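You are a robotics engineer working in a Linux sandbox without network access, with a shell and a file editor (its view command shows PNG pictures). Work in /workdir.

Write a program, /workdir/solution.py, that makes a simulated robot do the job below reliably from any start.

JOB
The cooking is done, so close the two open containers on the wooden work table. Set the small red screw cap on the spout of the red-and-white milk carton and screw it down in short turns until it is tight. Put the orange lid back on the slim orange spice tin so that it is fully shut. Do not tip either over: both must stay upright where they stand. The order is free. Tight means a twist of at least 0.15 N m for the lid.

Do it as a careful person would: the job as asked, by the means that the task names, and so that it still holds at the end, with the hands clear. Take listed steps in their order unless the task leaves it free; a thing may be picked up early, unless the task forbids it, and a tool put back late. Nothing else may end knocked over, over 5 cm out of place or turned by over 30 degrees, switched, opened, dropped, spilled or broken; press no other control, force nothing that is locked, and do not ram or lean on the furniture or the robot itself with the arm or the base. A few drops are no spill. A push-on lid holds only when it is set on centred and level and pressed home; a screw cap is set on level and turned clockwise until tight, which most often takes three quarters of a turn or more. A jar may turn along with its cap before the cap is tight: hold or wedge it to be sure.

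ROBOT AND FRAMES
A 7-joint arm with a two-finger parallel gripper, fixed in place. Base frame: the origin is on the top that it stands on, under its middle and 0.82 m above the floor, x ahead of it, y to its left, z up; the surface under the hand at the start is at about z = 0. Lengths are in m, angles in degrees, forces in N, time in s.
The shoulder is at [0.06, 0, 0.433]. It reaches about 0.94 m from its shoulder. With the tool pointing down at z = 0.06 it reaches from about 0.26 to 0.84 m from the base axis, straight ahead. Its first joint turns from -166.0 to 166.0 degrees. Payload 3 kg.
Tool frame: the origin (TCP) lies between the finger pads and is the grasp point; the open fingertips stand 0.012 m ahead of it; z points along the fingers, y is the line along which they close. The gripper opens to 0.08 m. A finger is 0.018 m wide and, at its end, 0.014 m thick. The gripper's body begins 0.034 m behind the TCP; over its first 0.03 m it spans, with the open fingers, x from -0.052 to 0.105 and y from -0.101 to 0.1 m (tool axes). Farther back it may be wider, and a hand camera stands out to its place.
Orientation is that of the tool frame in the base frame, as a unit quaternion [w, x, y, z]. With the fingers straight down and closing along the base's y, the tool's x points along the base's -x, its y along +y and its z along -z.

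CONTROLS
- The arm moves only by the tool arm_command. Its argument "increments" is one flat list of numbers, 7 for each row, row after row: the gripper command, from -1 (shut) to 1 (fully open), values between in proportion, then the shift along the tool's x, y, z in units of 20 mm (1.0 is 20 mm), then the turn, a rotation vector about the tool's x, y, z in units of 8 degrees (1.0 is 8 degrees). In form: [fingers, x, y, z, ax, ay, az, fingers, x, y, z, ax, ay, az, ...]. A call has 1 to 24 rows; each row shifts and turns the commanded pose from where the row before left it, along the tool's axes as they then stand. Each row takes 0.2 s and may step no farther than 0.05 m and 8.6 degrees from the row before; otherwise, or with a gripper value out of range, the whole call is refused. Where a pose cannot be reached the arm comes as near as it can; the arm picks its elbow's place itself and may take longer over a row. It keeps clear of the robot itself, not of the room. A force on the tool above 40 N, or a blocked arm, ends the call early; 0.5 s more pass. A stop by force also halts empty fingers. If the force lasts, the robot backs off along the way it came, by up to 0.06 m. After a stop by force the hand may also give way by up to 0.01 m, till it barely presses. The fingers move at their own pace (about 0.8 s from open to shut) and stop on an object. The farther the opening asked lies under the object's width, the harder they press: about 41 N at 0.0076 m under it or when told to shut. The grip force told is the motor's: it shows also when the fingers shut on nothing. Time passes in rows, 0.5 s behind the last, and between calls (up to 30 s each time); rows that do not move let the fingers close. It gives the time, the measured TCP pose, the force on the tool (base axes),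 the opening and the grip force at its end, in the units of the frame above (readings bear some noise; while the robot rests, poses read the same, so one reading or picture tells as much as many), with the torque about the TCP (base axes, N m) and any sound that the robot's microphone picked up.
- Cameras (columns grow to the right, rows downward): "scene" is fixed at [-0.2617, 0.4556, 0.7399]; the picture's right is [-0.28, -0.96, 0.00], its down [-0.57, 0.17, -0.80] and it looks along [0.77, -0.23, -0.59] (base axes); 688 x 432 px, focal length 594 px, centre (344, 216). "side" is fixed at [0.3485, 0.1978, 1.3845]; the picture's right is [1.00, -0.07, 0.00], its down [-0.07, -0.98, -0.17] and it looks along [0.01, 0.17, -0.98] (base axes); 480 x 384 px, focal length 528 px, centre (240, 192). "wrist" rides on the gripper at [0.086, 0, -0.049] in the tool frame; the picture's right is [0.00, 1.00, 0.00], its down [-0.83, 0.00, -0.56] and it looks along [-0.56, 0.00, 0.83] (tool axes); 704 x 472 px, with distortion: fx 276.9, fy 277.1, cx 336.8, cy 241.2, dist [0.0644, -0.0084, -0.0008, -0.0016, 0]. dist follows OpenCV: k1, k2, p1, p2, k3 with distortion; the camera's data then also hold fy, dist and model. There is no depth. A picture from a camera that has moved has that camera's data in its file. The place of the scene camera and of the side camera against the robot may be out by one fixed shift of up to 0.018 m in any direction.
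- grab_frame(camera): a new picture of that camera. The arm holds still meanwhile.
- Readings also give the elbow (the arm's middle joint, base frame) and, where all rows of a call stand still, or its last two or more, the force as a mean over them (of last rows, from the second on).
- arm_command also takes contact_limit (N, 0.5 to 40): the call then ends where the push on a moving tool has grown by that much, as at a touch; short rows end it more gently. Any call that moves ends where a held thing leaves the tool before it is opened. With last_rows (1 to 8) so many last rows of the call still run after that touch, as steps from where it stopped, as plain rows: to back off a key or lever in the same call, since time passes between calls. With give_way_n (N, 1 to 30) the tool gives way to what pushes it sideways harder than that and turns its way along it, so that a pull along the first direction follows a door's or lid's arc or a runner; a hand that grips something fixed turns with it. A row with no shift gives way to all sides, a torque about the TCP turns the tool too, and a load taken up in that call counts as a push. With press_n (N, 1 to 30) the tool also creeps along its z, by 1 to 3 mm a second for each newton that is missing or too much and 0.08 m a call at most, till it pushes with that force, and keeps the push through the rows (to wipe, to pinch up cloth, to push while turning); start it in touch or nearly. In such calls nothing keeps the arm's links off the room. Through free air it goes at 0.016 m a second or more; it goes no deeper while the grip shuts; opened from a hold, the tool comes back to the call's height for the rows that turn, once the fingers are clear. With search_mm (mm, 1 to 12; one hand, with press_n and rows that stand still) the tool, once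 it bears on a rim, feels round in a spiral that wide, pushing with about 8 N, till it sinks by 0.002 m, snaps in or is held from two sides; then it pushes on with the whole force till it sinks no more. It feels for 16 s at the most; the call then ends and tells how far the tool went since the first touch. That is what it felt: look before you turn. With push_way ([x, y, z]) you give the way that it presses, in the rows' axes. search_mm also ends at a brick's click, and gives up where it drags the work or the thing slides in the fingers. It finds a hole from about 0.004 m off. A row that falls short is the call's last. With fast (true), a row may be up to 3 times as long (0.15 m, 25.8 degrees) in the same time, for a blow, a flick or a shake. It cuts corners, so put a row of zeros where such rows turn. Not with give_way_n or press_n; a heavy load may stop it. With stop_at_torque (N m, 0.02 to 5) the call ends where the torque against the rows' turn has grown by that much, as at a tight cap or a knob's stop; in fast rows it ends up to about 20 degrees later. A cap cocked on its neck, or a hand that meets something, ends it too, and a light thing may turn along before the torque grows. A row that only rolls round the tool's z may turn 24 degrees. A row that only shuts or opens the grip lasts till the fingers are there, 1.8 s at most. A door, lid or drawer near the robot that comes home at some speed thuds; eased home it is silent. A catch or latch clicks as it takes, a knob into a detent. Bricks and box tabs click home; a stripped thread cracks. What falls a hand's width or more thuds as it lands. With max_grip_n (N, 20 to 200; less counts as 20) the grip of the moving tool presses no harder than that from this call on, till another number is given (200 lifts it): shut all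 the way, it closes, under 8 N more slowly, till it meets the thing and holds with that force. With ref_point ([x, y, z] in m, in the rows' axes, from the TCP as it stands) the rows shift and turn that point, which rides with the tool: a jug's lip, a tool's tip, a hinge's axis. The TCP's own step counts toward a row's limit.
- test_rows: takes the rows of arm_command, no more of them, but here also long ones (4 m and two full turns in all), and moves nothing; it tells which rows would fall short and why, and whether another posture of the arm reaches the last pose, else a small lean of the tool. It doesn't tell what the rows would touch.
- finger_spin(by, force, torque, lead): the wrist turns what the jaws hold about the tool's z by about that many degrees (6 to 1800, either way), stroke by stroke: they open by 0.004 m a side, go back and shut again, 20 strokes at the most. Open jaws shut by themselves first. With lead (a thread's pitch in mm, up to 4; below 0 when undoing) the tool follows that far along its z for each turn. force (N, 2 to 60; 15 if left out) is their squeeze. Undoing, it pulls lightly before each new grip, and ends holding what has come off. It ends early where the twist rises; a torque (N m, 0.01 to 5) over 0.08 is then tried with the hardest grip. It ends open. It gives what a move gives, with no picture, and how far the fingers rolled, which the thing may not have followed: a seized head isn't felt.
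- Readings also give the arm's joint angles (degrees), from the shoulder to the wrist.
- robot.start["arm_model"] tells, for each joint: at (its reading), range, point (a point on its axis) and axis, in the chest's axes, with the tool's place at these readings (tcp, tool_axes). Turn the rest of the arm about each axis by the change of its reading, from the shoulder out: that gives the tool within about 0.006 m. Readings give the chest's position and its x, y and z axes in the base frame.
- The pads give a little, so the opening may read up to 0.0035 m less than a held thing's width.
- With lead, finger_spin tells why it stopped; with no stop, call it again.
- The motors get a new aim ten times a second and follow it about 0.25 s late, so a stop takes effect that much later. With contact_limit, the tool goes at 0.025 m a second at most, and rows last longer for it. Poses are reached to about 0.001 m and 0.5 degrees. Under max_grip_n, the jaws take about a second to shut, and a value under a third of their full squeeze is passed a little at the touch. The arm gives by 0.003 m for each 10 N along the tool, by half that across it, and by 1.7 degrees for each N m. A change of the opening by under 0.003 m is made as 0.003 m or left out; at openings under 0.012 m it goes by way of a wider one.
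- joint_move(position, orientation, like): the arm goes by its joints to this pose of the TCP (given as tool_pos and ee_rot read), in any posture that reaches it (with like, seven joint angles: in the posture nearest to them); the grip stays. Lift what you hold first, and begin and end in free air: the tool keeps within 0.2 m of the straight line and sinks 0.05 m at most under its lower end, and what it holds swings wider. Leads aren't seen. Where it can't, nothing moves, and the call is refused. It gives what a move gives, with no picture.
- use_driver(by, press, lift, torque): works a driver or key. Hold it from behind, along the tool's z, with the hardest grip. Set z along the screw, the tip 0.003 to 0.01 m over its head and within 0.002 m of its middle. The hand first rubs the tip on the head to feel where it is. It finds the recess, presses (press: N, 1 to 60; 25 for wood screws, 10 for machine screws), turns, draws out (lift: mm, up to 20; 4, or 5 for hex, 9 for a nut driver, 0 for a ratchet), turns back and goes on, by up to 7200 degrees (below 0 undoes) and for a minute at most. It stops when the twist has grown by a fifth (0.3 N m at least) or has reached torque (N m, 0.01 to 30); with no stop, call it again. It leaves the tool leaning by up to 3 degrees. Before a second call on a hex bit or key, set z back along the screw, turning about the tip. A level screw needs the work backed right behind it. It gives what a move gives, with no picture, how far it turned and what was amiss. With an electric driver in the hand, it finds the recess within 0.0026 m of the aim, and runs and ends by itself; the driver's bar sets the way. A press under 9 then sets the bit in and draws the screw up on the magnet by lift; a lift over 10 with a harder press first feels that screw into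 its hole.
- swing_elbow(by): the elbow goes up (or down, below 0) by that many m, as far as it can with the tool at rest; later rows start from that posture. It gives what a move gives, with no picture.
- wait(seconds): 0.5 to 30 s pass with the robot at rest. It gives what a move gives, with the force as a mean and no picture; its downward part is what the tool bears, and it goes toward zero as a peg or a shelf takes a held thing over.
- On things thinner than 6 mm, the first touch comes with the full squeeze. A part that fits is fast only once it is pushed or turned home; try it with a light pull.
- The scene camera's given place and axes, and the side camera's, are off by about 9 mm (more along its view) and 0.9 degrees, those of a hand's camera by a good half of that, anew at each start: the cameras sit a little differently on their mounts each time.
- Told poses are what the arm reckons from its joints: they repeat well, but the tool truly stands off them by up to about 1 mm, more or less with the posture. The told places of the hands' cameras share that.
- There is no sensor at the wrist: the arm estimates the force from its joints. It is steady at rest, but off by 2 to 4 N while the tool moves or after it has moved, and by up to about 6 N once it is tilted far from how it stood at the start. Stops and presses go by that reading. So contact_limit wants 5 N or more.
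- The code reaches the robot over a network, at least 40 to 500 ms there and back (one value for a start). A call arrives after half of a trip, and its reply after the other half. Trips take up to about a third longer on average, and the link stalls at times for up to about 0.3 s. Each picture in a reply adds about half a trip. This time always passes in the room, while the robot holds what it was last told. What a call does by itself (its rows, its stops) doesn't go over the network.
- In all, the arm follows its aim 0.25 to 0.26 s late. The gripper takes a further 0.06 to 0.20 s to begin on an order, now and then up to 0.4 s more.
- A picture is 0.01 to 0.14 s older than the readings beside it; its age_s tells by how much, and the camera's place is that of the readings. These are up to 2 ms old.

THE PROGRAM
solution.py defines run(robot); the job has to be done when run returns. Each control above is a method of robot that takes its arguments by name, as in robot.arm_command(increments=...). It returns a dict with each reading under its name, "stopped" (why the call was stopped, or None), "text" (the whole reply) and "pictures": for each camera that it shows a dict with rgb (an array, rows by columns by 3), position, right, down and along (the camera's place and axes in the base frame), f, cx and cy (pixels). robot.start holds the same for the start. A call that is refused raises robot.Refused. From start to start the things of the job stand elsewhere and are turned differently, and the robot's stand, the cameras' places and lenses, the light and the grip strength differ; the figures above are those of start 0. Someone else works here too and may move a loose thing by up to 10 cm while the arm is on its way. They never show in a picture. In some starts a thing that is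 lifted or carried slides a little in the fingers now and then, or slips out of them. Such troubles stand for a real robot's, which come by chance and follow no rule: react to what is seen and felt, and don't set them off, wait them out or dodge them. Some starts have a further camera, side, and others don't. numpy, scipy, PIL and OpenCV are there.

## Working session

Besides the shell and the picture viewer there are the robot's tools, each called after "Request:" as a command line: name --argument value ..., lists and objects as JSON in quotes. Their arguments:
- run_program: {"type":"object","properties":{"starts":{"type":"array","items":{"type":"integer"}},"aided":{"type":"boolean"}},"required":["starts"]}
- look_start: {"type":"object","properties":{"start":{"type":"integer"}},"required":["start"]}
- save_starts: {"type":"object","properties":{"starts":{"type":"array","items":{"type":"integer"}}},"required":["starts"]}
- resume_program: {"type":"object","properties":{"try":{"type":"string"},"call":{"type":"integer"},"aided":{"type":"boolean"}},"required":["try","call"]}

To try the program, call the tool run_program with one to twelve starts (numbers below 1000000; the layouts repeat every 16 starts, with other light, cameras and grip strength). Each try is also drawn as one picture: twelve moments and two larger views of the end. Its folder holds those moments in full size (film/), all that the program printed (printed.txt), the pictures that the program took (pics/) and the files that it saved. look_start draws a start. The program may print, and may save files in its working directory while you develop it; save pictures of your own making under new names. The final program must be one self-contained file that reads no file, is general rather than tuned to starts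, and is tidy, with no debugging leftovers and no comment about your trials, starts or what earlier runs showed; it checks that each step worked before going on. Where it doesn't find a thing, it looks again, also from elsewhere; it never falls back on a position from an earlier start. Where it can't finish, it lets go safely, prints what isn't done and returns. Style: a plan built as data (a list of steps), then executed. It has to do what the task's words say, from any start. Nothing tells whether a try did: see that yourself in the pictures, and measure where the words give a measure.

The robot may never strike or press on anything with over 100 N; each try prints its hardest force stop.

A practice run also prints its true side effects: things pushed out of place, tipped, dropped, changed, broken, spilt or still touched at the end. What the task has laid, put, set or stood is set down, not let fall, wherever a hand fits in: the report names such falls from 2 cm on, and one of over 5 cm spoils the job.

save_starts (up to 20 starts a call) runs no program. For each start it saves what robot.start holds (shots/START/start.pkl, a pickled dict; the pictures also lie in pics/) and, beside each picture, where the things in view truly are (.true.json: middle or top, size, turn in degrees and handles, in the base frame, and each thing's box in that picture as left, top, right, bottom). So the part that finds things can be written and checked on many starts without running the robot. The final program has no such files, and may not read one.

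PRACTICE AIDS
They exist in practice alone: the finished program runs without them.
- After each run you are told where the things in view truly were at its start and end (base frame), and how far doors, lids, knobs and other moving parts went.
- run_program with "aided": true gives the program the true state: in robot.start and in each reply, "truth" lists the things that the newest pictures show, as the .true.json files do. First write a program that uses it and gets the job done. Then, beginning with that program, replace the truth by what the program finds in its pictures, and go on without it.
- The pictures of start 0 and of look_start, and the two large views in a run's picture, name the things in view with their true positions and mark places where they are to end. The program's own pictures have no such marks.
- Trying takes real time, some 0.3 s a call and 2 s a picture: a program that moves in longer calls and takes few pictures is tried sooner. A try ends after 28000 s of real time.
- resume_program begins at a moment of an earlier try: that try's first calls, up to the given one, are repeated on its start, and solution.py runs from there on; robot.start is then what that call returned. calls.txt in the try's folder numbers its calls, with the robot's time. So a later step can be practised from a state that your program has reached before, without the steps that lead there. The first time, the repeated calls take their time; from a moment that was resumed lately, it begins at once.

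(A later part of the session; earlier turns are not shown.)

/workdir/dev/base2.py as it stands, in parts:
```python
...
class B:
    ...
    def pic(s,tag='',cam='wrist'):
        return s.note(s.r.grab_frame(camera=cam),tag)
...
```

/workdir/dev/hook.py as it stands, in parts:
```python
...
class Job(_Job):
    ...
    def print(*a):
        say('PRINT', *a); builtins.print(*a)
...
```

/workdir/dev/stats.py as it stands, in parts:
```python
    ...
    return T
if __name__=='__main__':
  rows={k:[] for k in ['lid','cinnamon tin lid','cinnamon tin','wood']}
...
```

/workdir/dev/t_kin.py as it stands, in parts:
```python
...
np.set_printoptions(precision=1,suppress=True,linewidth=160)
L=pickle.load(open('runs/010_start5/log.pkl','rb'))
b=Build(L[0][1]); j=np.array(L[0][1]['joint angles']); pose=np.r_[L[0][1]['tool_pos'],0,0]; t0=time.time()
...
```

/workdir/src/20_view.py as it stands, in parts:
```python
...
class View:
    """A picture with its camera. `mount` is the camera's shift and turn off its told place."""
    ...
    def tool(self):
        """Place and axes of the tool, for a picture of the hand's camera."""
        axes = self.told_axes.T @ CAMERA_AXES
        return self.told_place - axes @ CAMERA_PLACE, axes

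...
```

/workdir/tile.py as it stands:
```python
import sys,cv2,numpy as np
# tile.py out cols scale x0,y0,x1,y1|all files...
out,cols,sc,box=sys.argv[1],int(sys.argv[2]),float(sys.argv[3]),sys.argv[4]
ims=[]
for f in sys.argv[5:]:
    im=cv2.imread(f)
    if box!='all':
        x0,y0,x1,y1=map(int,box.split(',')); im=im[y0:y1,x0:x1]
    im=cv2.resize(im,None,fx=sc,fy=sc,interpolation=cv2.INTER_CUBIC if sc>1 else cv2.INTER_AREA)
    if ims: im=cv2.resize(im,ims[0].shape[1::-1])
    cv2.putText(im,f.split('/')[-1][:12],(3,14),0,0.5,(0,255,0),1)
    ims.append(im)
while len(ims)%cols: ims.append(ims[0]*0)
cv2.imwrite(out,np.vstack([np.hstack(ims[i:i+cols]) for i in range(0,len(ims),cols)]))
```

View /workdir/v/a.png

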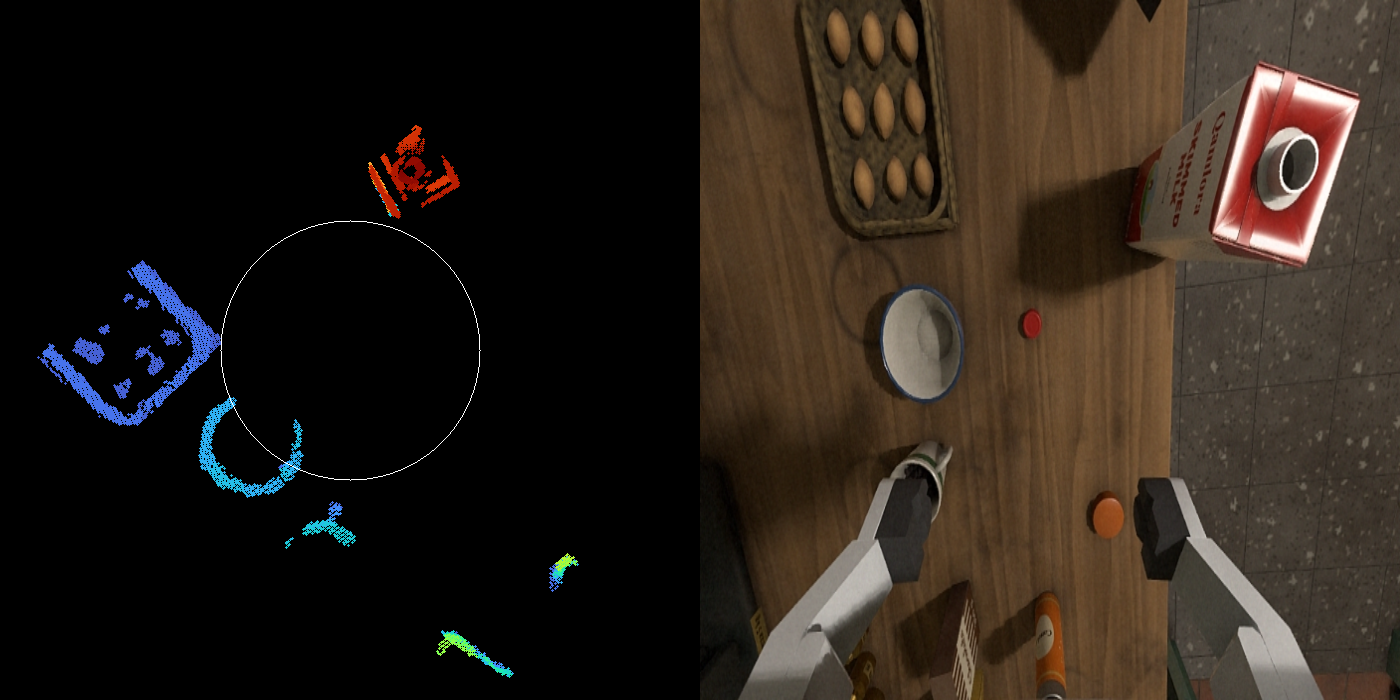

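```bash
cd /workdir && ls runs/012_start5/pics | grep png | head -30 | tr '\n' ' '; python tile.py v/a.png 2 1 all runs/012_start5/pics/{004,016,071,113}_wrist.png
```

```text
000_scene.png 000_side.png 000_wrist.png 001_wrist.png 004_wrist.png 008_wrist.png 010_wrist.png 013_wrist.png 015_wrist.png 019_wrist.png 021_wrist.png 023_wrist.png 024_wrist.png 027_wrist.png 030_wrist.png 033_wrist.png 035_wrist.png 037_wrist.png 041_wrist.png 044_wrist.png 047_wrist.png 049_wrist.png 054_wrist.png 056_wrist.png 059_wrist.png 061_wrist.png 063_wrist.png 066_wrist.png 069_wrist.png 073_wrist.png [ WARN:0@0.018] global loadsave.cpp:275 findDecoder imread_('runs/012_start5/pics/016_wrist.png'): can't open/read file: check file path/integrity
Traceback (most recent call last):
  File "/workdir/tile.py", line 9, in <module>
    im=cv2.resize(im,None,fx=sc,fy=sc,interpolation=cv2.INTER_CUBIC if sc>1 else cv2.INTER_AREA)
cv2.error: OpenCV(4.12.0) /io/opencv/modules/imgproc/src/resize.cpp:4208: error: (-215:Assertion failed) !ssize.empty() in function 'resize'
```

View /workdir/v/a.png

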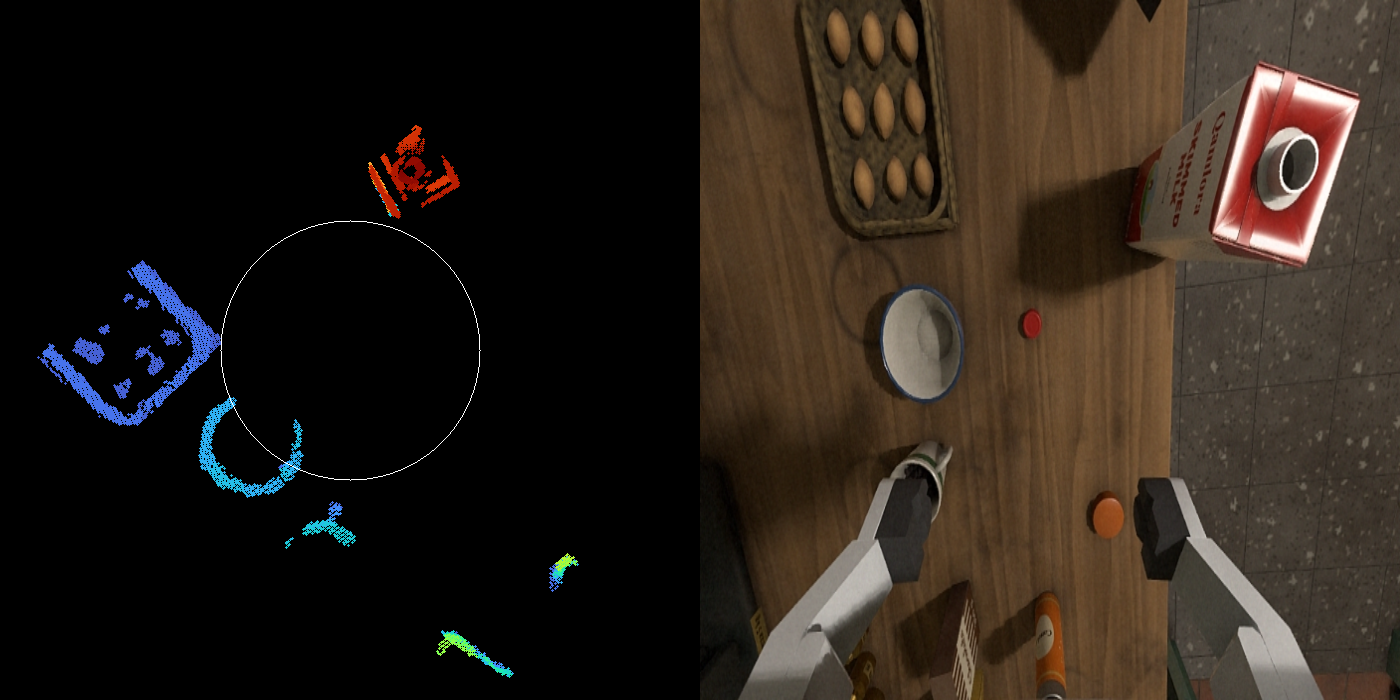

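```bash
cd /workdir && cat > dev/lib.py <<'EOF'
import pickle, glob, sys, os
src = ''.join(open(f).read() for f in sorted(glob.glob('/workdir/src/*.py')))
exec(src)
np.set_printoptions(precision=4, suppress=True, linewidth=200)
def say(*a): pass
class Run:
    def __init__(s, name):
        s.dir = name if name.startswith('/') else glob.glob('/workdir/runs/%s*' % name)[0]
        d = pickle.load(open(s.dir + '/log.pkl', 'rb')); s.__dict__.update(d)
        files = sorted((f for f in glob.glob(s.dir + '/pics/*.png') if not os.path.basename(f).startswith('000')), key=lambda f: int(os.path.basename(f).split('_')[0]))
        calls = [i + 1 for i, (n, k, r) in enumerate(s.log) if r['pictures']]
        assert len(files) == len(calls), (len(files), len(calls))
        s.file = dict(zip(calls, files))
    def view(s, call, mount=None):
        p = dict(list(s.log[call - 1][2]['pictures'].values())[0]); p['rgb'] = cv2.imread(s.file[call])[:, :, ::-1].copy()
        return View(p, s.mount if mount is None else mount)
    def truth(s, call, name):
        for t in s.log[call - 1][2].get('truth', []):
            if t['name'] == name: return t
if __name__ == '__main__':
    r = Run(sys.argv[1]); cols, sc, box = sys.argv[2:5]
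    os.system('rm -f /workdir/v/a.png')
    ims = []
    for c in map(int, sys.argv[5:]):
        im = cv2.imread(r.file[c])
        if box != 'all':
            x0, y0, x1, y1 = map(int, box.split(',')); im = im[y0:y1, x0:x1]
        im = cv2.resize(im, None, fx=float(sc), fy=float(sc), interpolation=cv2.INTER_CUBIC if float(sc) > 1 else cv2.INTER_AREA)
        if ims: im = cv2.resize(im, ims[0].shape[1::-1])
        cv2.putText(im, str(c), (3, 14), 0, 0.5, (0, 255, 0), 1); ims.append(im)
    cols = int(cols)
    while len(ims) % cols: ims.append(ims[0] * 0)
    cv2.imwrite('/workdir/v/a.png', np.vstack([np.hstack(ims[i:i + cols]) for i in range(0, len(ims), cols)]))
EOF
python dev/lib.py 012 2 1 all 4 16 71 113
```

```text
(no output)
```

View /workdir/v/a.png

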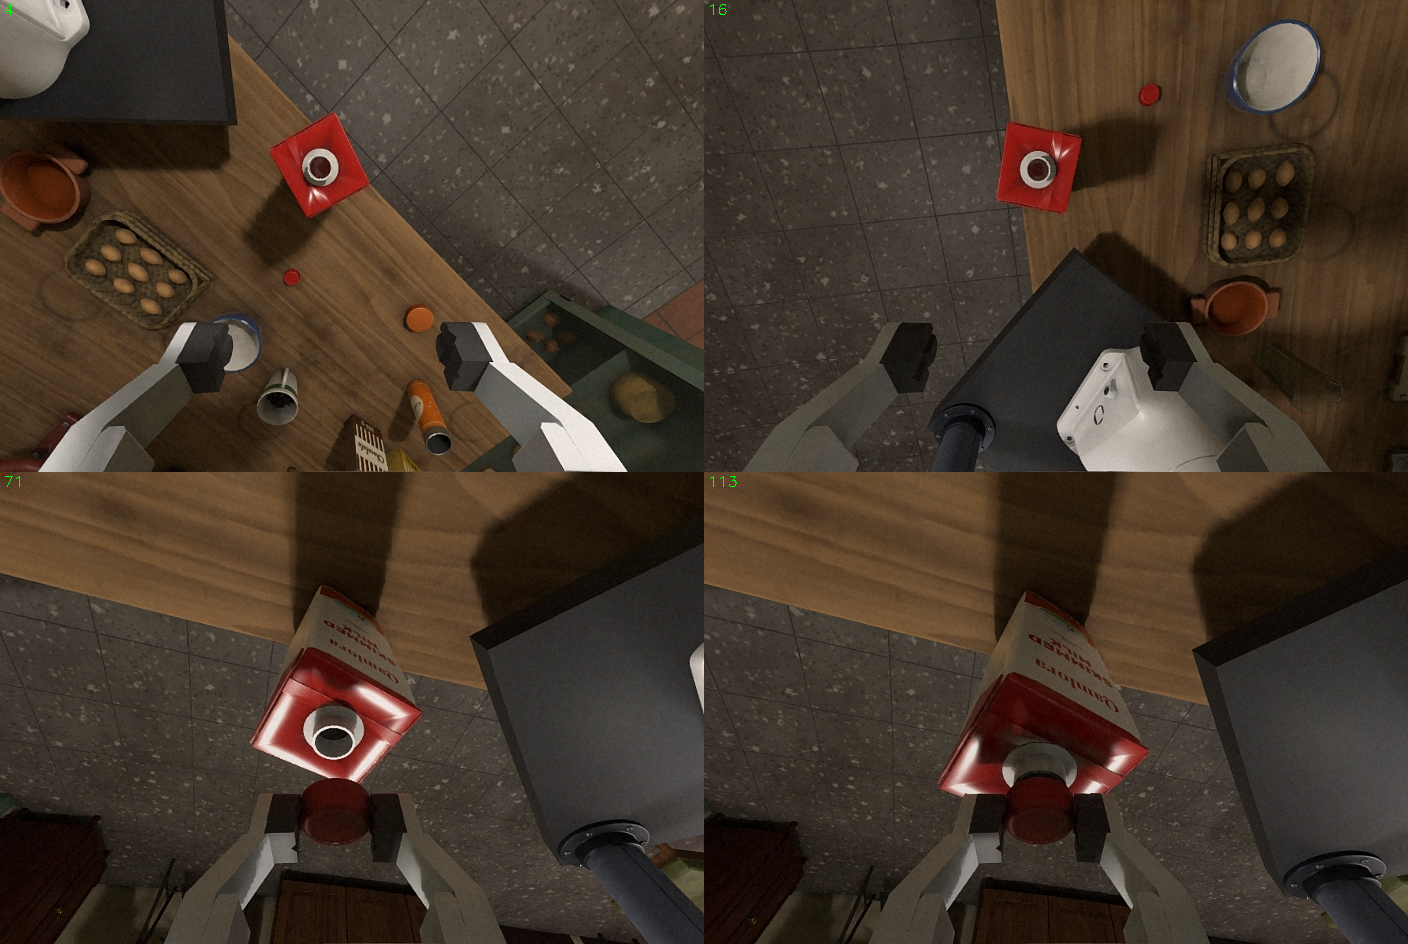

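```bash
cd /workdir && cat > dev/t_settle.py <<'EOF'
import sys; sys.path.insert(0,'dev')
from lib import *
r=Run(sys.argv[1]); a,b=int(sys.argv[2]),int(sys.argv[3])
last=None; cmd=None
for c in range(a,b):
    n,k,rep=r.log[c-1]
    if n=='grab_frame' and 'wrist' in rep['pictures']:
        p,R=r.view(c).tool()
        if last is not None and cmd is not None:
            print(c,'cmd',np.round(cmd*1000,2),'got',np.round((p-last[0])*1000,2),'miss',np.round((p-last[0]-cmd)*1000,2),'| rot cmd',np.round(rc,2),'got',np.round(Rotation.from_matrix(R@last[1].T).as_rotvec(degrees=True),2))
        last=(p,R); cmd=np.zeros(3); Rc=R
    elif n=='arm_command' and last is not None:
        for row in np.reshape(k['increments'],(-1,7)):
            cmd=cmd+Rc@row[1:4]*0.02; Rc=Rc@Rotation.from_rotvec(row[4:]*8,degrees=True).as_matrix()
        rc=Rotation.from_matrix(Rc@last[1].T).as_rotvec(degrees=True)
EOF
python dev/t_settle.py 012 71 128; python dev/t_settle.py 012 230 246; python dev/t_settle.py 012 368 381; grep -h -A12 '"name": "\(coffee mill\|almond cracker\|citrus\|right balance\)' shots/1[0-4]/pics/*.true.json | tr -d ' \n' | sed 's/"name"/\n/g' | cut -c1-150 | sort -u | head
```

```text
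73 cmd [  0.19   0.51 -31.55] got [  0.22   0.35 -31.99] miss [ 0.03 -0.17 -0.44] | rot cmd [-0.06 -0.02  0.16] got [-0.01  0.01 -0.04]
75 cmd [-1.5   1.07 31.35] got [-1.64  1.64 31.65] miss [-0.14  0.57  0.3 ] | rot cmd [-2.64 -4.24  0.2 ] got [-2.62 -4.14  0.38]
77 cmd [  1.9   -1.51 -31.36] got [  1.5   -2.23 -32.  ] miss [-0.41 -0.72 -0.64] | rot cmd [ 2.72  4.39 -0.18] got [2.72 4.19 0.02]
79 cmd [0.41 0.72 0.64] got [0.91 1.15 0.75] miss [0.5  0.43 0.11] | rot cmd [-0.01  0.2  -0.2 ] got [-0.35  0.33 -0.52]
81 cmd [-0.5  -0.43 -0.11] got [-0.5  -1.14 -0.16] miss [ 0.01 -0.7  -0.05] | rot cmd [ 0.34 -0.13  0.33] got [ 0.7  -0.    0.51]
83 cmd [-0.01  0.7   0.05] got [-0.56  1.51  0.05] miss [-0.55  0.81  0.  ] | rot cmd [-0.36 -0.13 -0.19] got [-0.36 -0.37 -0.02]
85 cmd [ 0.55 -0.81 -0.  ] got [ 0.98 -0.67  0.11] miss [0.43 0.14 0.12] | rot cmd [ 0.01  0.24 -0.17] got [ 0.01  0.   -0.49]
87 cmd [-1.36  0.43 31.15] got [-1.21  0.51 31.57] miss [0.15 0.08 0.41] | rot cmd [-2.58 -3.94  0.32] got [-2.73 -3.8   0.41]
89 cmd [ -0.06   0.07 -31.46] got [ -0.03  -0.52 -31.69] miss [ 0.03 -0.59 -0.22] | rot cmd [ 2.55  3.77 -0.09] got [ 2.76  3.77 -0.06]
91 cmd [-0.03  0.59  0.22] got [ 0.09 -0.05  0.04] miss [ 0.11 -0.63 -0.18] | rot cmd [-0.21  0.   -0.03] got [-0.38  0.35  0.  ]
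93 cmd [-0.11  0.63  0.18] got [ 0.03  1.55 -0.17] miss [ 0.15  0.92 -0.35] | rot cmd [ 0.17 -0.35 -0.03] got [ 0.36 -0.35 -0.03]
95 cmd [-0.15 -0.92  0.35] got [-0.69 -1.45  0.47] miss [-0.55 -0.53  0.13] | rot cmd [-0.19  0.01 -0.  ] got [-0.34 -0.37  0.04]
97 cmd [ 0.55  0.53 -0.13] got [1.16 0.79 0.08] miss [0.62 0.26 0.21] | rot cmd [ 0.14  0.38 -0.04] got [-0.04  0.72 -0.01]
99 cmd [-4.34  2.01 29.  ] got [-4.59  1.98 29.02] miss [-0.26 -0.04  0.02] | rot cmd [-3.75 -6.76 -0.01] got [-3.49 -6.86 -0.09]
101 cmd [  5.63  -3.47 -29.65] got [  5.12  -3.9  -29.46] miss [-0.51 -0.44  0.18] | rot cmd [3.95 6.97 0.08] got [3.71 6.92 0.12]
103 cmd [ 0.51  0.44 -0.18] got [0.45 0.78 0.01] miss [-0.06  0.35  0.19] | rot cmd [ 0.23  0.05 -0.05] got [-0.02 -0.06  0.  ]
105 cmd [ 0.06 -0.35 -0.19] got [ 0.06 -0.1  -0.04] miss [-0.01  0.24  0.15] | rot cmd [ 0.25  0.11 -0.05] got [0.35 0.39 0.01]
107 cmd [-0.71  0.2  31.06] got [-0.7  -0.38 30.33] miss [ 0.02 -0.58 -0.74] | rot cmd [-2.16 -3.65 -0.05] got [-2.19 -3.71 -0.36]
109 cmd [ -1.73   1.7  -30.42] got [ -1.46   1.91 -30.37] miss [0.27 0.21 0.05] | rot cmd [1.74 2.85 0.31] got [2.04 2.81 0.57]
111 cmd [-0.27 -0.21 -0.05] got [-0.94 -0.74 -0.07] miss [-0.67 -0.53 -0.02] | rot cmd [-0.31  0.04 -0.25] got [-0.39  0.35 -0.48]
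113 cmd [0.67 0.53 0.02] got [0.7  0.83 0.09] miss [0.03 0.3  0.07] | rot cmd [ 0.08 -0.31  0.23] got [ 0.02 -0.74  0.47]
115 cmd [-0. -0. -9.] got [-0.01  0.2  -2.89] miss [-0.01  0.2   6.11] | rot cmd [-0.15  0.09  0.  ] got [-0.    0.01 -0.  ]
116 cmd [0. 0. 0.] got [0. 0. 0.] miss [0. 0. 0.] | rot cmd [-0.15  0.09  0.  ] got [ 0. -0.  0.]
118 cmd [-0.02 -0.5  33.82] got [ 0.59 -0.96 33.5 ] miss [ 0.61 -0.46 -0.32] | rot cmd [ 0.06  0.42 -0.24] got [ 0.04  0.69 -0.4 ]
120 cmd [  2.61  -1.83 -30.55] got [  2.22  -1.36 -30.1 ] miss [-0.39  0.47  0.46] | rot cmd [ 0.01 -0.27  0.16] got [ 0.05 -0.02  0.  ]
122 cmd [ 0.39 -0.47 -0.46] got [ 0.51 -0.95 -0.56] miss [ 0.12 -0.49 -0.1 ] | rot cmd [-0.03 -0.24  0.16] got [ 0.   -0.68  0.52]
124 cmd [-0.12  0.49  0.1 ] got [0.09 0.32 0.05] miss [ 0.2  -0.17 -0.05] | rot cmd [-0.03  0.44 -0.37] got [-0.37  0.34 -0.52]
126 cmd [ 0.  0. -9.] got [ 0.87  0.82 -2.56] miss [0.87 0.82 6.44] | rot cmd [ 0.2  -0.12 -0.  ] got [0.36 0.37 0.  ]
127 cmd [0. 0. 0.] got [0. 0. 0.] miss [0. 0. 0.] | rot cmd [ 0.2  -0.12 -0.  ] got [ 0. -0. -0.]
233 cmd [0. 0. 0.] got [-0.87 -1.12 -1.35] miss [-0.87 -1.12 -1.35] | rot cmd [ 0.07 -0.09 -0.  ] got [ 0.   -0.05  0.02]
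237 cmd [0.59 2.52 1.32] got [0.24 3.38 1.74] miss [-0.35  0.85  0.42] | rot cmd [ 1.05  1.08 20.13] got [ 1.04  1.01 20.04]
239 cmd [ 0.35 -0.85 -0.42] got [ 0.8  -0.69 -0.29] miss [0.45 0.17 0.13] | rot cmd [0.   0.07 0.09] got [ 0.01  0.   -0.01]
241 cmd [-0.45 -0.17 -0.13] got [-0.37 -0.59 -0.36] miss [ 0.08 -0.43 -0.24] | rot cmd [-0.    0.07  0.1 ] got [-0.39  0.34 -0.03]
243 cmd [-0.08  0.43  0.24] got [-0.61  0.73 -0.17] miss [-0.54  0.3  -0.4 ] | rot cmd [ 0.39 -0.28  0.13] got [ 0.38 -0.36  0.54]
245 cmd [ 0.54 -0.3   0.4 ] got [ 0.89 -0.52  0.94] miss [ 0.35 -0.22  0.54] | rot cmd [ 0.    0.09 -0.42] got [ 0.01  0.03 -0.52]
371 cmd [ 0.  0. 15.] got [ 0.8  -0.56 15.47] miss [ 0.8  -0.56  0.47] | rot cmd [-0.    0.11  0.  ] got [ 0.05 -0.01  0.01]
373 cmd [-0.8   0.56 -0.47] got [-1.31  0.87 -0.05] miss [-0.51  0.31  0.42] | rot cmd [-0.05  0.12 -0.01] got [-0.03  0.02 -0.  ]
375 cmd [ 0.51 -0.31 -0.42] got [ 0.83 -0.72 -1.33] miss [ 0.32 -0.4  -0.91] | rot cmd [-0.02  0.1  -0.  ] got [-0.02  0.02 -0.03]
377 cmd [-0.32  0.4   0.91] got [-0.84  1.02  1.13] miss [-0.52  0.61  0.22] | rot cmd [0.   0.08 0.03] got [ 0.02 -0.01  0.03]
379 cmd [ 0.52 -0.61 -0.22] got [ 0.91 -1.01 -0.22] miss [ 0.39 -0.4   0.01] | rot cmd [-0.02  0.09 -0.01] got [-0.01 -0.   -0.01]
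380 cmd [0. 0. 0.] got [-0.1  0.   0. ] miss [-0.1  0.   0. ] | rot cmd [-0.02  0.09 -0.01] got [ 0.  0. -0.]
:"almondbasket","centre":[0.357,0.025,0.015],"size":[0.17,0.13,0.03],"yaw":-135.0,"tilt":0,"foot_top_z":[0.0,0.03],"box":[342,-2,414,29]}]}
:"almondbasket","centre":[0.357,0.025,0.015],"size":[0.17,0.13,0.03],"yaw":-135.0,"tilt":0,"foot_top_z":[0.0,0.03],"box":[363,164,439,227]}]}--{"time_
:"almondbasket","centre":[0.357,0.025,0.015],"size":[0.17,0.13,0.03],"yaw":-135.0,"tilt":0,"foot_top_z":[0.0,0.03],"box":[93,131,162,201]}]}--{"time_s
:"almondbasket","centre":[0.392,0.06,0.015],"size":[0.17,0.13,0.03],"yaw":-135.0,"tilt":0,"foot_top_z":[0.0,0.03],"box":[113,-8,306,170]},{
:"almondbasket","centre":[0.392,0.06,0.015],"size":[0.17,0.13,0.03],"yaw":-135.0,"tilt":0,"foot_top_z":[0.0,0.03],"box":[144,19,249,127]},{
:"almondbasket","centre":[0.392,0.06,0.015],"size":[0.17,0.13,0.03],"yaw":-135.0,"tilt":0,"foot_top_z":[0.0,0.03],"box":[158,122,200,175]},{
:"almondbasket","centre":[0.392,0.06,0.015],"size":[0.17,0.13,0.03],"yaw":-135.0,"tilt":0,"foot_top_z":[0.0,0.03],"box":[175,46,206,103]},{
:"almondbasket","centre":[0.392,0.06,0.015],"size":[0.17,0.13,0.03],"yaw":-135.0,"tilt":0,"foot_top_z":[0.0,0.03],"box":[181,-5,356,132]},{
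:"almondbasket","centre":[0.392,0.06,0.015],"size":[0.17,0.13,0.03],"yaw":-135.0,"tilt":0,"foot_top_z":[0.0,0.03],"box":[185,40,349,201]},{
:"almondbasket","centre":[0.392,0.06,0.015],"size":[0.17,0.13,0.03],"yaw":-135.0,"tilt":0,"foot_top_z":[0.0,0.03],"box":[217,-4,420,139]},{
```

```bash
cd /workdir && cat > dev/t_settle.py <<'EOF'
import sys; sys.path.insert(0,'dev')
from lib import *
r=Run(sys.argv[1]); a,b=int(sys.argv[2]),int(sys.argv[3])
last=None; cmd=None
for c in range(a,b):
    n,k,rep=r.log[c-1]
    if n=='grab_frame' and 'wrist' in rep['pictures']:
        p,R=r.view(c).tool()
        if last is not None and cmd is not None and np.linalg.norm(cmd)<0.004 and np.abs(rc).max()<2:
            print(c,'cmd',np.round(cmd@R*1000,2),'got',np.round((p-last[0])@R*1000,2),'| base',np.round(p*1000,2),'| rot cmd',np.round(rc@R,2),'got',np.round(Rotation.from_matrix(R@last[1].T).as_rotvec(degrees=True)@R,2), J)
        last=(p,R); cmd=np.zeros(3); Rc=R
    elif n=='arm_command' and last is not None:
        J=rep['joint angles']
        for row in np.reshape(k['increments'],(-1,7)):
            cmd=cmd+Rc@row[1:4]*0.02; Rc=Rc@Rotation.from_rotvec(row[4:]*8,degrees=True).as_matrix()
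        rc=Rotation.from_matrix(Rc@last[1].T).as_rotvec(degrees=True)
EOF
python dev/t_settle.py 012 71 128; python dev/t_settle.py 012 230 246; python dev/t_settle.py 012 368 381
```

```text
79 cmd [-0.02 -0.83 -0.65] got [ 0.18 -1.46 -0.75] | base [197.2  322.12 215.38] | rot cmd [-0.11 -0.17  0.19] got [-0.48 -0.1   0.51] [138.4, -18.3, -81.1, 162.1, -44.0, 28.4, -50.0]
81 cmd [-0.21  0.63  0.1 ] got [0.16 1.23 0.16] | base [196.71 320.98 215.21] | rot cmd [ 0.37 -0.07 -0.32] got [ 0.61 -0.36 -0.5 ] [137.5, -18.4, -80.7, 162.6, -44.9, 27.5, -50.0]
83 cmd [-0.37 -0.6  -0.06] got [-1.26 -1.   -0.08] | base [196.15 322.5  215.27] | rot cmd [-0.24  0.3   0.18] got [-0.12  0.5   0.02] [138.1, -18.0, -80.7, 162.3, -44.5, 27.7, -49.8]
85 cmd [0.89 0.4  0.02] got [ 1.19  0.05 -0.09] | base [197.13 321.83 215.38] | rot cmd [-0.12 -0.2   0.16] got [-0.   -0.01  0.49] [137.8, -17.9, -80.6, 162.4, -44.5, 27.7, -49.5]
91 cmd [-0.32 -0.49 -0.23] got [ 0.1  -0.   -0.04] | base [195.98 321.77 215.31] | rot cmd [-0.19  0.11  0.02] got [-0.51 -0.1  -0.02] [138.2, -18.0, -80.7, 162.2, -43.7, 28.1, -50.3]
93 cmd [-0.42 -0.48 -0.19] got [-0.79 -1.34  0.15] | base [196.01 323.33 215.14] | rot cmd [0.33 0.21 0.04] got [0.49 0.11 0.04] [138.3, -17.5, -80.6, 162.3, -44.0, 27.4, -49.9]
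95 cmd [ 0.36  0.86 -0.34] got [ 0.18  1.59 -0.47] | base [195.32 321.88 215.61] | rot cmd [-0.17  0.09 -0.  ] got [-0.09  0.49 -0.04] [137.5, -17.6, -79.6, 162.4, -44.3, 28.0, -49.5]
97 cmd [ 0.19 -0.73  0.13] got [ 0.59 -1.28 -0.08] | base [196.48 322.67 215.7 ] | rot cmd [-0.08 -0.4   0.04] got [-0.41 -0.6   0.  ] [138.3, -18.0, -80.7, 162.1, -43.5, 28.2, -50.5]
103 cmd [ 0.21 -0.64  0.19] got [-0.02 -0.9  -0.01] | base [197.46 321.53 215.26] | rot cmd [ 0.17 -0.16  0.05] got [ 0.01  0.06 -0.  ] [137.0, -16.9, -79.6, 162.5, -42.1, 27.1, -51.8]
105 cmd [0.23 0.26 0.2 ] got [0.1  0.06 0.04] | base [197.52 321.42 215.22] | rot cmd [ 0.16 -0.22  0.05] got [ 0.09 -0.51 -0.01] [137.0, -17.2, -79.9, 162.6, -42.1, 26.8, -52.1]
111 cmd [-0.12  0.32  0.04] got [-0.41  1.13  0.06] | base [194.42 322.21 215.11] | rot cmd [-0.29  0.13  0.25] got [-0.53 -0.09  0.47] [137.1, -16.6, -78.9, 162.6, -41.7, 27.2, -51.2]
113 cmd [ 0.3  -0.8  -0.01] got [ 0.17 -1.07 -0.08] | base [195.12 323.04 215.2 ] | rot cmd [ 0.23  0.22 -0.22] got [ 0.42  0.62 -0.46] [137.0, -16.0, -78.5, 162.5, -42.2, 26.8, -50.9]
116 cmd [0. 0. 0.] got [0. 0. 0.] | base [195.11 323.24 212.31] | rot cmd [-0.18 -0.   -0.01] got [ 0. -0. -0.] [138.6, -15.0, -80.0, 162.6, -41.4, 25.8, -51.4]
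122 cmd [0.56 0.2  0.48] got [0.91 0.55 0.58] | base [198.43 319.97 215.16] | rot cmd [ 0.1   0.22 -0.15] got [ 0.37  0.58 -0.51] [135.2, -15.6, -77.4, 162.9, -41.8, 26.4, -52.0]
124 cmd [-0.35 -0.35 -0.11] got [-0.09 -0.32 -0.05] | base [198.52 320.29 215.21] | rot cmd [-0.27 -0.36  0.36] got [-0.51 -0.1   0.5 ] [135.7, -15.8, -77.8, 162.7, -40.9, 26.9, -52.3]
127 cmd [0. 0. 0.] got [0. 0. 0.] | base [199.39 321.1  212.65] | rot cmd [ 0.23 -0.    0.01] got [ 0. -0.  0.] [137.3, -15.1, -79.6, 162.7, -40.0, 25.7, -53.2]
233 cmd [0. 0. 0.] got [0.3  1.37 1.36] | base [196.14 318.93 207.07] | rot cmd [ 0.11 -0.    0.  ] got [ 0.04  0.03 -0.02] [132.5, -9.0, -71.8, 164.1, -27.8, 21.7, -41.4]
239 cmd [0.75 0.54 0.42] got [1.04 0.16 0.29] | base [197.18 321.62 208.52] | rot cmd [-0.03 -0.06 -0.09] got [ 0.   -0.01  0.01] [136.8, -11.7, -78.0, 163.7, -32.4, 21.9, -58.9]
241 cmd [-0.29  0.38  0.13] got [-0.01  0.7   0.37] | base [196.81 321.02 208.15] | rot cmd [-0.04 -0.06 -0.1 ] got [-0.51 -0.09  0.03] [137.6, -11.7, -78.7, 163.6, -31.6, 22.3, -59.6]
243 cmd [-0.29 -0.33 -0.24] got [-0.9  -0.31  0.17] | base [196.2  321.75 207.99] | rot cmd [ 0.47  0.04 -0.12] got [ 0.52  0.11 -0.54] [137.3, -11.5, -78.3, 163.8, -32.2, 21.6, -59.4]
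245 cmd [ 0.62 -0.02 -0.4 ] got [ 1.03 -0.02 -0.94] | base [197.08 321.23 208.93] | rot cmd [-0.04 -0.08  0.42] got [-0.01 -0.03  0.52] [136.2, -11.8, -77.5, 163.8, -32.7, 22.0, -58.7]
373 cmd [-0.58  0.79  0.47] got [-0.9   1.29  0.04] | base [196.46 320.63 219.32] | rot cmd [-0.12  0.05  0.01] got [-0.02  0.03  0.  ] [118.9, -10.1, -57.7, 164.4, -23.3, 23.2, -7.9]
375 cmd [ 0.32 -0.5   0.43] got [ 0.72 -0.81  1.34] | base [197.29 319.92 217.99] | rot cmd [-0.1   0.02  0.  ] got [-0.03  0.02  0.03] [119.0, -9.9, -57.9, 164.5, -23.0, 22.9, -8.2]
377 cmd [-0.4   0.31 -0.91] got [-1.02  0.82 -1.14] | base [196.45 320.93 219.12] | rot cmd [-0.08 -0.   -0.03] got [ 0.01 -0.02 -0.03] [118.9, -10.1, -57.6, 164.4, -23.2, 23.2, -7.9]
379 cmd [ 0.62 -0.51  0.23] got [ 1.02 -0.89  0.23] | base [197.36 319.92 218.9 ] | rot cmd [-0.09  0.02  0.  ] got [0.   0.01 0.01] [118.7, -10.2, -57.7, 164.5, -23.4, 23.2, -8.0]
380 cmd [0. 0. 0.] got [-0.   0.1 -0. ] | base [197.26 319.92 218.91] | rot cmd [-0.09  0.02  0.  ] got [ 0. -0.  0.] [118.7, -10.2, -57.7, 164.5, -23.4, 23.2, -8.0]
```

```bash
cd /workdir && grep -A1 -E '^turn' runs/011_start2/printed.txt | grep -v '^--' | cut -c1-175; python - <<'EOF'
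import pickle
d=pickle.load(open('/workdir/runs/012_start5/log.pkl','rb'))
print(d['log'][356][2]['text'])
EOF
```

```text
turn t 61.0 p [0.5071, 0.3392, 0.2067] F [-2.5, -0.2, 7.0] T [0.23, -0.17, -0.08] w 0.0262 32.6  
      lid [0.508, 0.338, 0.197] -107.0 1 milk [0.507, 0.338, 0.099] -121.0 0 rel 14.0 tcp [0.5069 0.3391 0.2069] z [0.1077 0.4302]
turn 6 t 66.2 p [0.5067, 0.3392, 0.2066] F [-2.4, 0.6, 5.0] T [0.23, -0.24, 0.05] w 0.0262 33.7  
      lid [0.507, 0.338, 0.196] -115.0 1 milk [0.507, 0.338, 0.099] -122.0 0 rel 7.0 tcp [0.5067 0.339  0.2068] z [0.29  0.694]
turn 6 t 67.9 p [0.507, 0.34, 0.2067] F [0.0, 4.5, 6.6] T [0.15, -0.16, 0.02] w 0.0262 33.2  
      lid [0.508, 0.339, 0.196] -123.0 0 milk [0.507, 0.339, 0.099] -128.0 0 rel 5.0 tcp [0.5069 0.3398 0.2067] z [0.4821 0.9172]
turn 6 t 69.6 p [0.5081, 0.3394, 0.2066] F [1.6, 1.9, 6.7] T [0.24, -0.25, 0.09] w 0.0262 33.2  
      lid [0.509, 0.338, 0.196] -130.0 0 milk [0.509, 0.338, 0.099] -134.0 0 rel 4.0 tcp [0.5082 0.3392 0.2066] z [0.7046 0.4793]
turn 10 t 77.7 p [0.5074, 0.3406, 0.2064] F [-1.7, 1.5, 9.4] T [0.17, -0.3, 0.08] w 0.0262 33.1  
      lid [0.508, 0.339, 0.196] -139.0 0 milk [0.508, 0.339, 0.099] -137.0 0 rel -2.0 tcp [0.5075 0.3402 0.2066] z [0.8542 0.436 ]
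turn 10 t 79.3 p [0.5085, 0.3409, 0.2064] F [1.9, 3.3, 11.2] T [-0.06, -0.19, 0.03] w 0.0262 32.9  
      lid [0.509, 0.34, 0.196] -147.0 0 milk [0.509, 0.34, 0.099] -143.0 0 rel -4.0 tcp [0.5083 0.3408 0.2065] z [0.7913 0.5512]
turn 15 t 88.8 p [0.5101, 0.3414, 0.2061] F [0.0, 0.6, 14.9] T [0.04, -0.35, 0.06] w 0.0262 32.8  
      lid [0.51, 0.34, 0.196] -155.0 0 milk [0.51, 0.34, 0.099] -149.0 0 rel -6.0 tcp [0.5095 0.3413 0.2065] z [0.803  0.4217]
turn 15 t 90.4 p [0.51, 0.3412, 0.206] F [-1.0, -0.3, 15.6] T [0.06, -0.35, 0.2] w 0.0262 33.2  
      lid [0.51, 0.34, 0.196] -162.0 0 milk [0.51, 0.34, 0.099] -150.0 0 rel -12.0 tcp [0.5096 0.3411 0.2063] z [0.6626 0.378 ]
turn 20 t 95.7 p [0.5098, 0.3409, 0.2059] F [0.7, 2.9, 17.7] T [-0.13, -0.2, 0.16] w 0.0262 33.2  
      lid [0.51, 0.34, 0.196] -170.0 0 milk [0.51, 0.34, 0.099] -155.0 0 rel -15.0 tcp [0.5095 0.3408 0.2063] z [0.6227 0.3978]
turn 20 t 97.4 p [0.5096, 0.3407, 0.206] F [0.6, -2.8, 19.5] T [0.08, -0.06, 0.08] w 0.0262 33.3  
      lid [0.51, 0.339, 0.196] -178.0 0 milk [0.51, 0.339, 0.099] -163.0 0 rel -15.0 tcp [0.5093 0.3403 0.2061] z [0.6274 0.1359]
turn 30 t 105.5 p [0.5098, 0.3396, 0.2045] F [-0.2, 2.3, 28.7] T [-0.07, 0.04, 0.11] w 0.0262 32.7  
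      lid [0.51, 0.339, 0.196] -180.0 0 milk [0.51, 0.339, 0.099] -164.0 0 rel -16.0 tcp [0.5096 0.3397 0.2045] z [0.2883 0.6152]
turn 30 t 107.2 p [0.5099, 0.3389, 0.2042] F [-1.4, 0.1, 31.4] T [-0.1, 0.04, 0.28] w 0.0258 33.3  
      lid [0.51, 0.338, 0.196] 174.0 0 milk [0.51, 0.338, 0.099] -170.0 0 rel -16.0 tcp [0.5099 0.3389 0.2043] z [0.2582 0.6027]
t: 260.6
tool_pos: [0.1966, 0.321, 0.2045]
ee_rot: [0.002, -0.504, 0.863, 0.001]
wrist_force: [-1.2, -2.3, 22.7]
mean force: [-0.98, -2.09, 22.49]
torque: [-0.03, 0.07, 0.17]
gripper_width: 0.026
gripper_force: 26.7
joint angles: [123.0, -5.2, -60.1, 165.1, -15.1, 17.8, 16.8]
elbow: [0.1131, 0.049, 0.7509]
joints allow a turn about the tool's z of: [100.0, -260.0]
chest position: [0.0, -0.0001, 0.433]
chest axes: [[1.0, 0.0, 0.0001], [0.0, 1.0, 0.0002], [-0.0001, -0.0002, 1.0]]
```

```bash
cd /workdir && cat > dev/e9.py <<'EOF'
def run(robot):
    a=B(robot,g=-1)
    def T():
        a.pic('t'); l,m=a.truth['lid'],a.truth['milk carton']
        return 'rel %s z %s carton %s %s tilt %s'%((l['yaw']-m['yaw']+180)%360-180,l['centre'][2],m['centre'][:2],m['yaw'],m['tilt'])
    still=[[-1,0,0,0,0,0,0]]
    print(T())
    for f in (8,15,22,30):
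        a.cmd(still*4,press_n=5); a.cmd([[-1,0,0,-0.06,0,0,0]])
        a.cmd([[-1,0,0,0,0,0,-1]]*(11 if f==8 else 9))
        r=a.cmd(still*5,press_n=f)
        base=np.mean([a.cmd(still,press_n=f)['torque'][2] for i in range(6)])
        ts=[];fs=[]
        for i in range(12):
            r=a.cmd([[-1,0,0,0,0,0,0.25]]*3,press_n=f); ts.append(r['torque'][2]); fs.append(r['wrist_force'][2])
        print('press',f,'force %.1f base %.3f torque %.3f +- %.3f'%(np.mean(fs),base,np.mean(ts),np.std(ts)/3.4),T())
    for f in (22,30):
        for thr in (0.15,0.2,0.25,0.3,0.4):
            a.cmd(still*4,press_n=5); a.cmd([[-1,0,0,-0.06,0,0,0]])
            a.cmd([[-1,0,0,0,0,0,-1]]*(7 if (f,thr)==(22,0.15) else 2))
            a.cmd(still*5,press_n=f)
            r=a.r.arm_command(increments=[-1,0,0,0,0,0,0.25]*10,press_n=f,stop_at_torque=thr)
            print('press',f,'thr',thr,(r['stopped'] or 'no stop')[:90],r['torque'][2],T())
EOF
cat dev/base2.py dev/e9.py > solution.py; sed -n 358,364p runs/012_start5/calls.txt
```

```text
358 260.6 s grab_frame
359 262.2 s arm_command
360 262.3 s grab_frame
361 263.7 s arm_command
362 263.7 s grab_frame
363 265.1 s arm_command
364 265.1 s grab_frame
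```

Request:
resume_program --try "runs/012_start5" --call 363 --aided true

```text
start 5: the program ran to its end; ended at 440 s after 153 calls; force stops 9, the hardest at 48 N; side effects: milk is still touched; milk/cap is still touched; picture: runs/013_start5/film.png
truly, at the start (base frame, m): milk carton middle [0.197, 0.322, 0.099], turned -152.0 degrees; cinnamon tin middle [0.602, 0.488, 0.054], turned -18.0 degrees; glazed bowl middle [0.47, 0.166, 0.025], turned -42.0 degrees; lid middle [0.375, 0.262, 0.006], turned 135.0 degrees; green-banded coffee cup middle [0.574, 0.239, 0.029], turned 165.0 degrees; unshelled almond middle [0.366, 0.082, 0.015], turned -131.0 degrees; unshelled almond middle [0.389, 0.06, 0.015], turned -137.0 degrees; unshelled almond middle [0.418, 0.034, 0.015], turned -135.0 degrees; coffee mill wheel middle [0.633, -0.082, 0.183], turned to 0.0 degrees (shut 0.0, open 360.0); unshelled almond middle [0.331, 0.048, 0.015], turned -131.0 degrees; unshelled almond middle [0.358, 0.024, 0.015], turned -145.0 degrees; almond basket middle [0.357, 0.025, 0.015], turned -135.0 degrees; chocolate box middle [0.689, 0.385, 0.05], turned -127.0 degrees; unshelled almond middle [0.38, -0.001, 0.015], turned -131.0 degrees; cinnamon tin lid middle [0.453, 0.481, 0.007], turned 135.0 degrees; unshelled almond middle [0.299, 0.017, 0.015], turned -126.0 degrees
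truly, at the end (base frame, m): milk carton middle [0.193, 0.363, 0.1], turned -70.0 degrees; cinnamon tin middle [0.602, 0.488, 0.054], turned -18.0 degrees; lid middle [0.199, 0.365, 0.197], turned -13.0 degrees; cinnamon tin lid middle [0.453, 0.481, 0.007], turned 135.0 degrees; unshelled almond middle [0.366, 0.082, 0.015], turned -131.0 degrees; glazed bowl middle [0.47, 0.166, 0.025], turned -42.0 degrees; unshelled almond middle [0.331, 0.048, 0.015], turned -131.0 degrees; unshelled almond middle [0.389, 0.06, 0.015], turned -137.0 degrees; unshelled almond middle [0.299, 0.017, 0.015], turned -126.0 degrees; unshelled almond middle [0.358, 0.024, 0.015], turned -145.0 degrees; almond basket middle [0.357, 0.025, 0.015], turned -135.0 degrees; left table drawer middle [0.464, 0.363, -0.13], slid to 0.0 (shut 0.0, open 0.328); green-banded coffee cup middle [0.574, 0.239, 0.029], turned 165.0 degrees; unshelled almond middle [0.418, 0.034, 0.015], turned -135.0 degrees; unshelled almond middle [0.38, -0.001, 0.015], turned -131.0 degrees
truly, parts that move: coffee mill wheel turns from 0 (shut) to 360 (open) degrees: 0 at the start, 0 to 0 on the way, 0 at the end; left table drawer slides from 0 (shut) to 328 (open) mm: 0 at the start, 0 to 0 on the way, 0 at the end
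s 
 t 353.0 p [0.197, 0.3267, 0.1994] F [-1.6, -1.3, 5.7] T [0.06, -0.04, -0.08] w 0.0265 26.8 stopped in row 3: the force on the tool passed its 
 t 354.0 p [0.1965, 0.3307, 0.1996] F [-2.0, -1.1, 7.1] T [0.08, 0.09, -0.18] w 0.0265 26.8 stopped in row 3: the force on the tool passed its 
 t 355.0 p [0.1963, 0.3348, 0.1998] F [-0.6, -2.2, 8.1] T [0.08, 0.03, -0.08] w 0.0265 27.2 stopped in row 3: the force on the tool passed its 
 t 356.0 p [0.1967, 0.3385, 0.1997] F [-1.5, -1.5, 7.6] T [-0.03, 0.09, -0.01] w 0.0265 27.4 stopped in row 3: the force on the tool passed its 
 t 357.0 p [0.1966, 0.3413, 0.1999] F [-0.9, -2.2, 7.3] T [0.05, 0.04, -0.12] w 0.0265 27.0 stopped in row 3: the force on the tool passed its 
 t 358.1 p [0.1966, 0.344, 0.2002] F [0.0, -1.9, 7.8] T [0.11, 0.19, 0.07] w 0.0265 27.2 stopped in row 3: the force on the tool passed its 
 t 359.2 p [0.1976, 0.3462, 0.2] F [-1.4, -1.4, 9.2] T [-0.08, 0.18, -0.03] w 0.0265 27.4 stopped in row 3: the force on the tool passed its 
 t 360.3 p [0.1984, 0.3486, 0.2002] F [-0.4, -0.3, 5.2] T [0.02, 0.03, -0.08] w 0.0265 27.3 stopped in row 3: the force on the tool passed its 
press 30 force 13.2 base -0.077 torque -0.012 +- 0.028 rel 56.0 z 0.198 carton [0.193, 0.343] -128.0 tilt 5
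press 22 thr 0.15 stopped in row 4: the torque grew by the amount asked; the commanded pose is now the measu -0.05 rel 57.0 z 0.198 carton [0.201, 0.341] -79.0 tilt 6
press 22 thr 0.2 stopped in row 3: the torque grew by the amount asked; the commanded pose is now the measu -0.1 rel 57.0 z 0.198 carton [0.201, 0.344] -66.0 tilt 5
press 22 thr 0.25 no stop -0.09 rel 57.0 z 0.198 carton [0.2, 0.348] -70.0 tilt 5
press 22 thr 0.3 no stop 0.02 rel 57.0 z 0.198 carton [0.198, 0.349] -74.0 tilt 4
press 22 thr 0.4 no stop 0.02 rel 56.0 z 0.198 carton [0.197, 0.35] -78.0 tilt 3
press 30 thr 0.15 stopped in row 3: the torque grew by the amount asked; the commanded pose is now the measu 0.01 rel 56.0 z 0.198 carton [0.199, 0.349] -63.0 tilt 4
press 30 thr 0.2 no stop -0.06 rel 57.0 z 0.198 carton [0.198, 0.353] -67.0 tilt 3
press 30 thr 0.25 stopped in row 10: the torque grew by the amount asked; the commanded pose is now the meas -0.06 rel 57.0 z 0.198 carton [0.196, 0.353] -69.0 tilt 3
press 30 thr 0.3 stopped in row 8: the torque grew by the amount asked; the commanded pose is now the measu -0.13 rel 56.0 z 0.197 carton [0.195, 0.357] -66.0 tilt 3
press 30 thr 0.4 no stop 0.15 rel 57.0 z 0.197 carton [0.193, 0.363] -70.0 tilt 4
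```

```bash
cd /workdir && cut -c1-170 runs/013_start5/printed.txt | head -12; python - <<'EOF'
import pickle
d=pickle.load(open('/workdir/runs/012_start5/log.pkl','rb'))
for c in (335,337,339,341,343,345):
    r=d['log'][c-1][2]; print(r['wrist_force'],r.get('mean force'))
EOF
```

```text
rel 56.0 z 0.196 carton [0.196, 0.32] 170.0 tilt 1
press 8 force 7.9 base -0.087 torque 0.043 +- 0.014 rel 57.0 z 0.196 carton [0.197, 0.318] -173.0 tilt 0
press 15 force 17.1 base 0.035 torque 0.130 +- 0.026 rel 57.0 z 0.196 carton [0.197, 0.319] -171.0 tilt 0
press 22 force 21.3 base -0.080 torque 0.142 +- 0.031 rel 56.0 z 0.196 carton [0.197, 0.32] -159.0 tilt 0
 t 344.9 p [0.1974, 0.3228, 0.202] F [-1.23, -3.25, 23.22] T [-0.09, 0.11, 0.04] w 0.0265 27.2 stopped in row 3: the force on the tool passed its 
 t 353.0 p [0.197, 0.3267, 0.1994] F [-1.6, -1.3, 5.7] T [0.06, -0.04, -0.08] w 0.0265 26.8 stopped in row 3: the force on the tool passed its 
 t 354.0 p [0.1965, 0.3307, 0.1996] F [-2.0, -1.1, 7.1] T [0.08, 0.09, -0.18] w 0.0265 26.8 stopped in row 3: the force on the tool passed its 
 t 355.0 p [0.1963, 0.3348, 0.1998] F [-0.6, -2.2, 8.1] T [0.08, 0.03, -0.08] w 0.0265 27.2 stopped in row 3: the force on the tool passed its 
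 t 356.0 p [0.1967, 0.3385, 0.1997] F [-1.5, -1.5, 7.6] T [-0.03, 0.09, -0.01] w 0.0265 27.4 stopped in row 3: the force on the tool passed its 
 t 357.0 p [0.1966, 0.3413, 0.1999] F [-0.9, -2.2, 7.3] T [0.05, 0.04, -0.12] w 0.0265 27.0 stopped in row 3: the force on the tool passed its 
 t 358.1 p [0.1966, 0.344, 0.2002] F [0.0, -1.9, 7.8] T [0.11, 0.19, 0.07] w 0.0265 27.2 stopped in row 3: the force on the tool passed its 
 t 359.2 p [0.1976, 0.3462, 0.2] F [-1.4, -1.4, 9.2] T [-0.08, 0.18, -0.03] w 0.0265 27.4 stopped in row 3: the force on the tool passed its 
[-2.4, -2.6, 14.8] [-3.01, -4.05, 20.42]
[-2.6, -4.4, 21.6] [-2.39, -4.4, 21.99]
[-2.8, -2.5, 13.6] [-3.36, -3.33, 20.01]
[-2.7, -4.3, 21.1] [-3.09, -4.16, 21.09]
[-1.4, -1.8, 14.3] [-1.91, -2.99, 19.23]
[-1.5, -3.1, 19.0] [-1.16, -3.29, 20.05]
```

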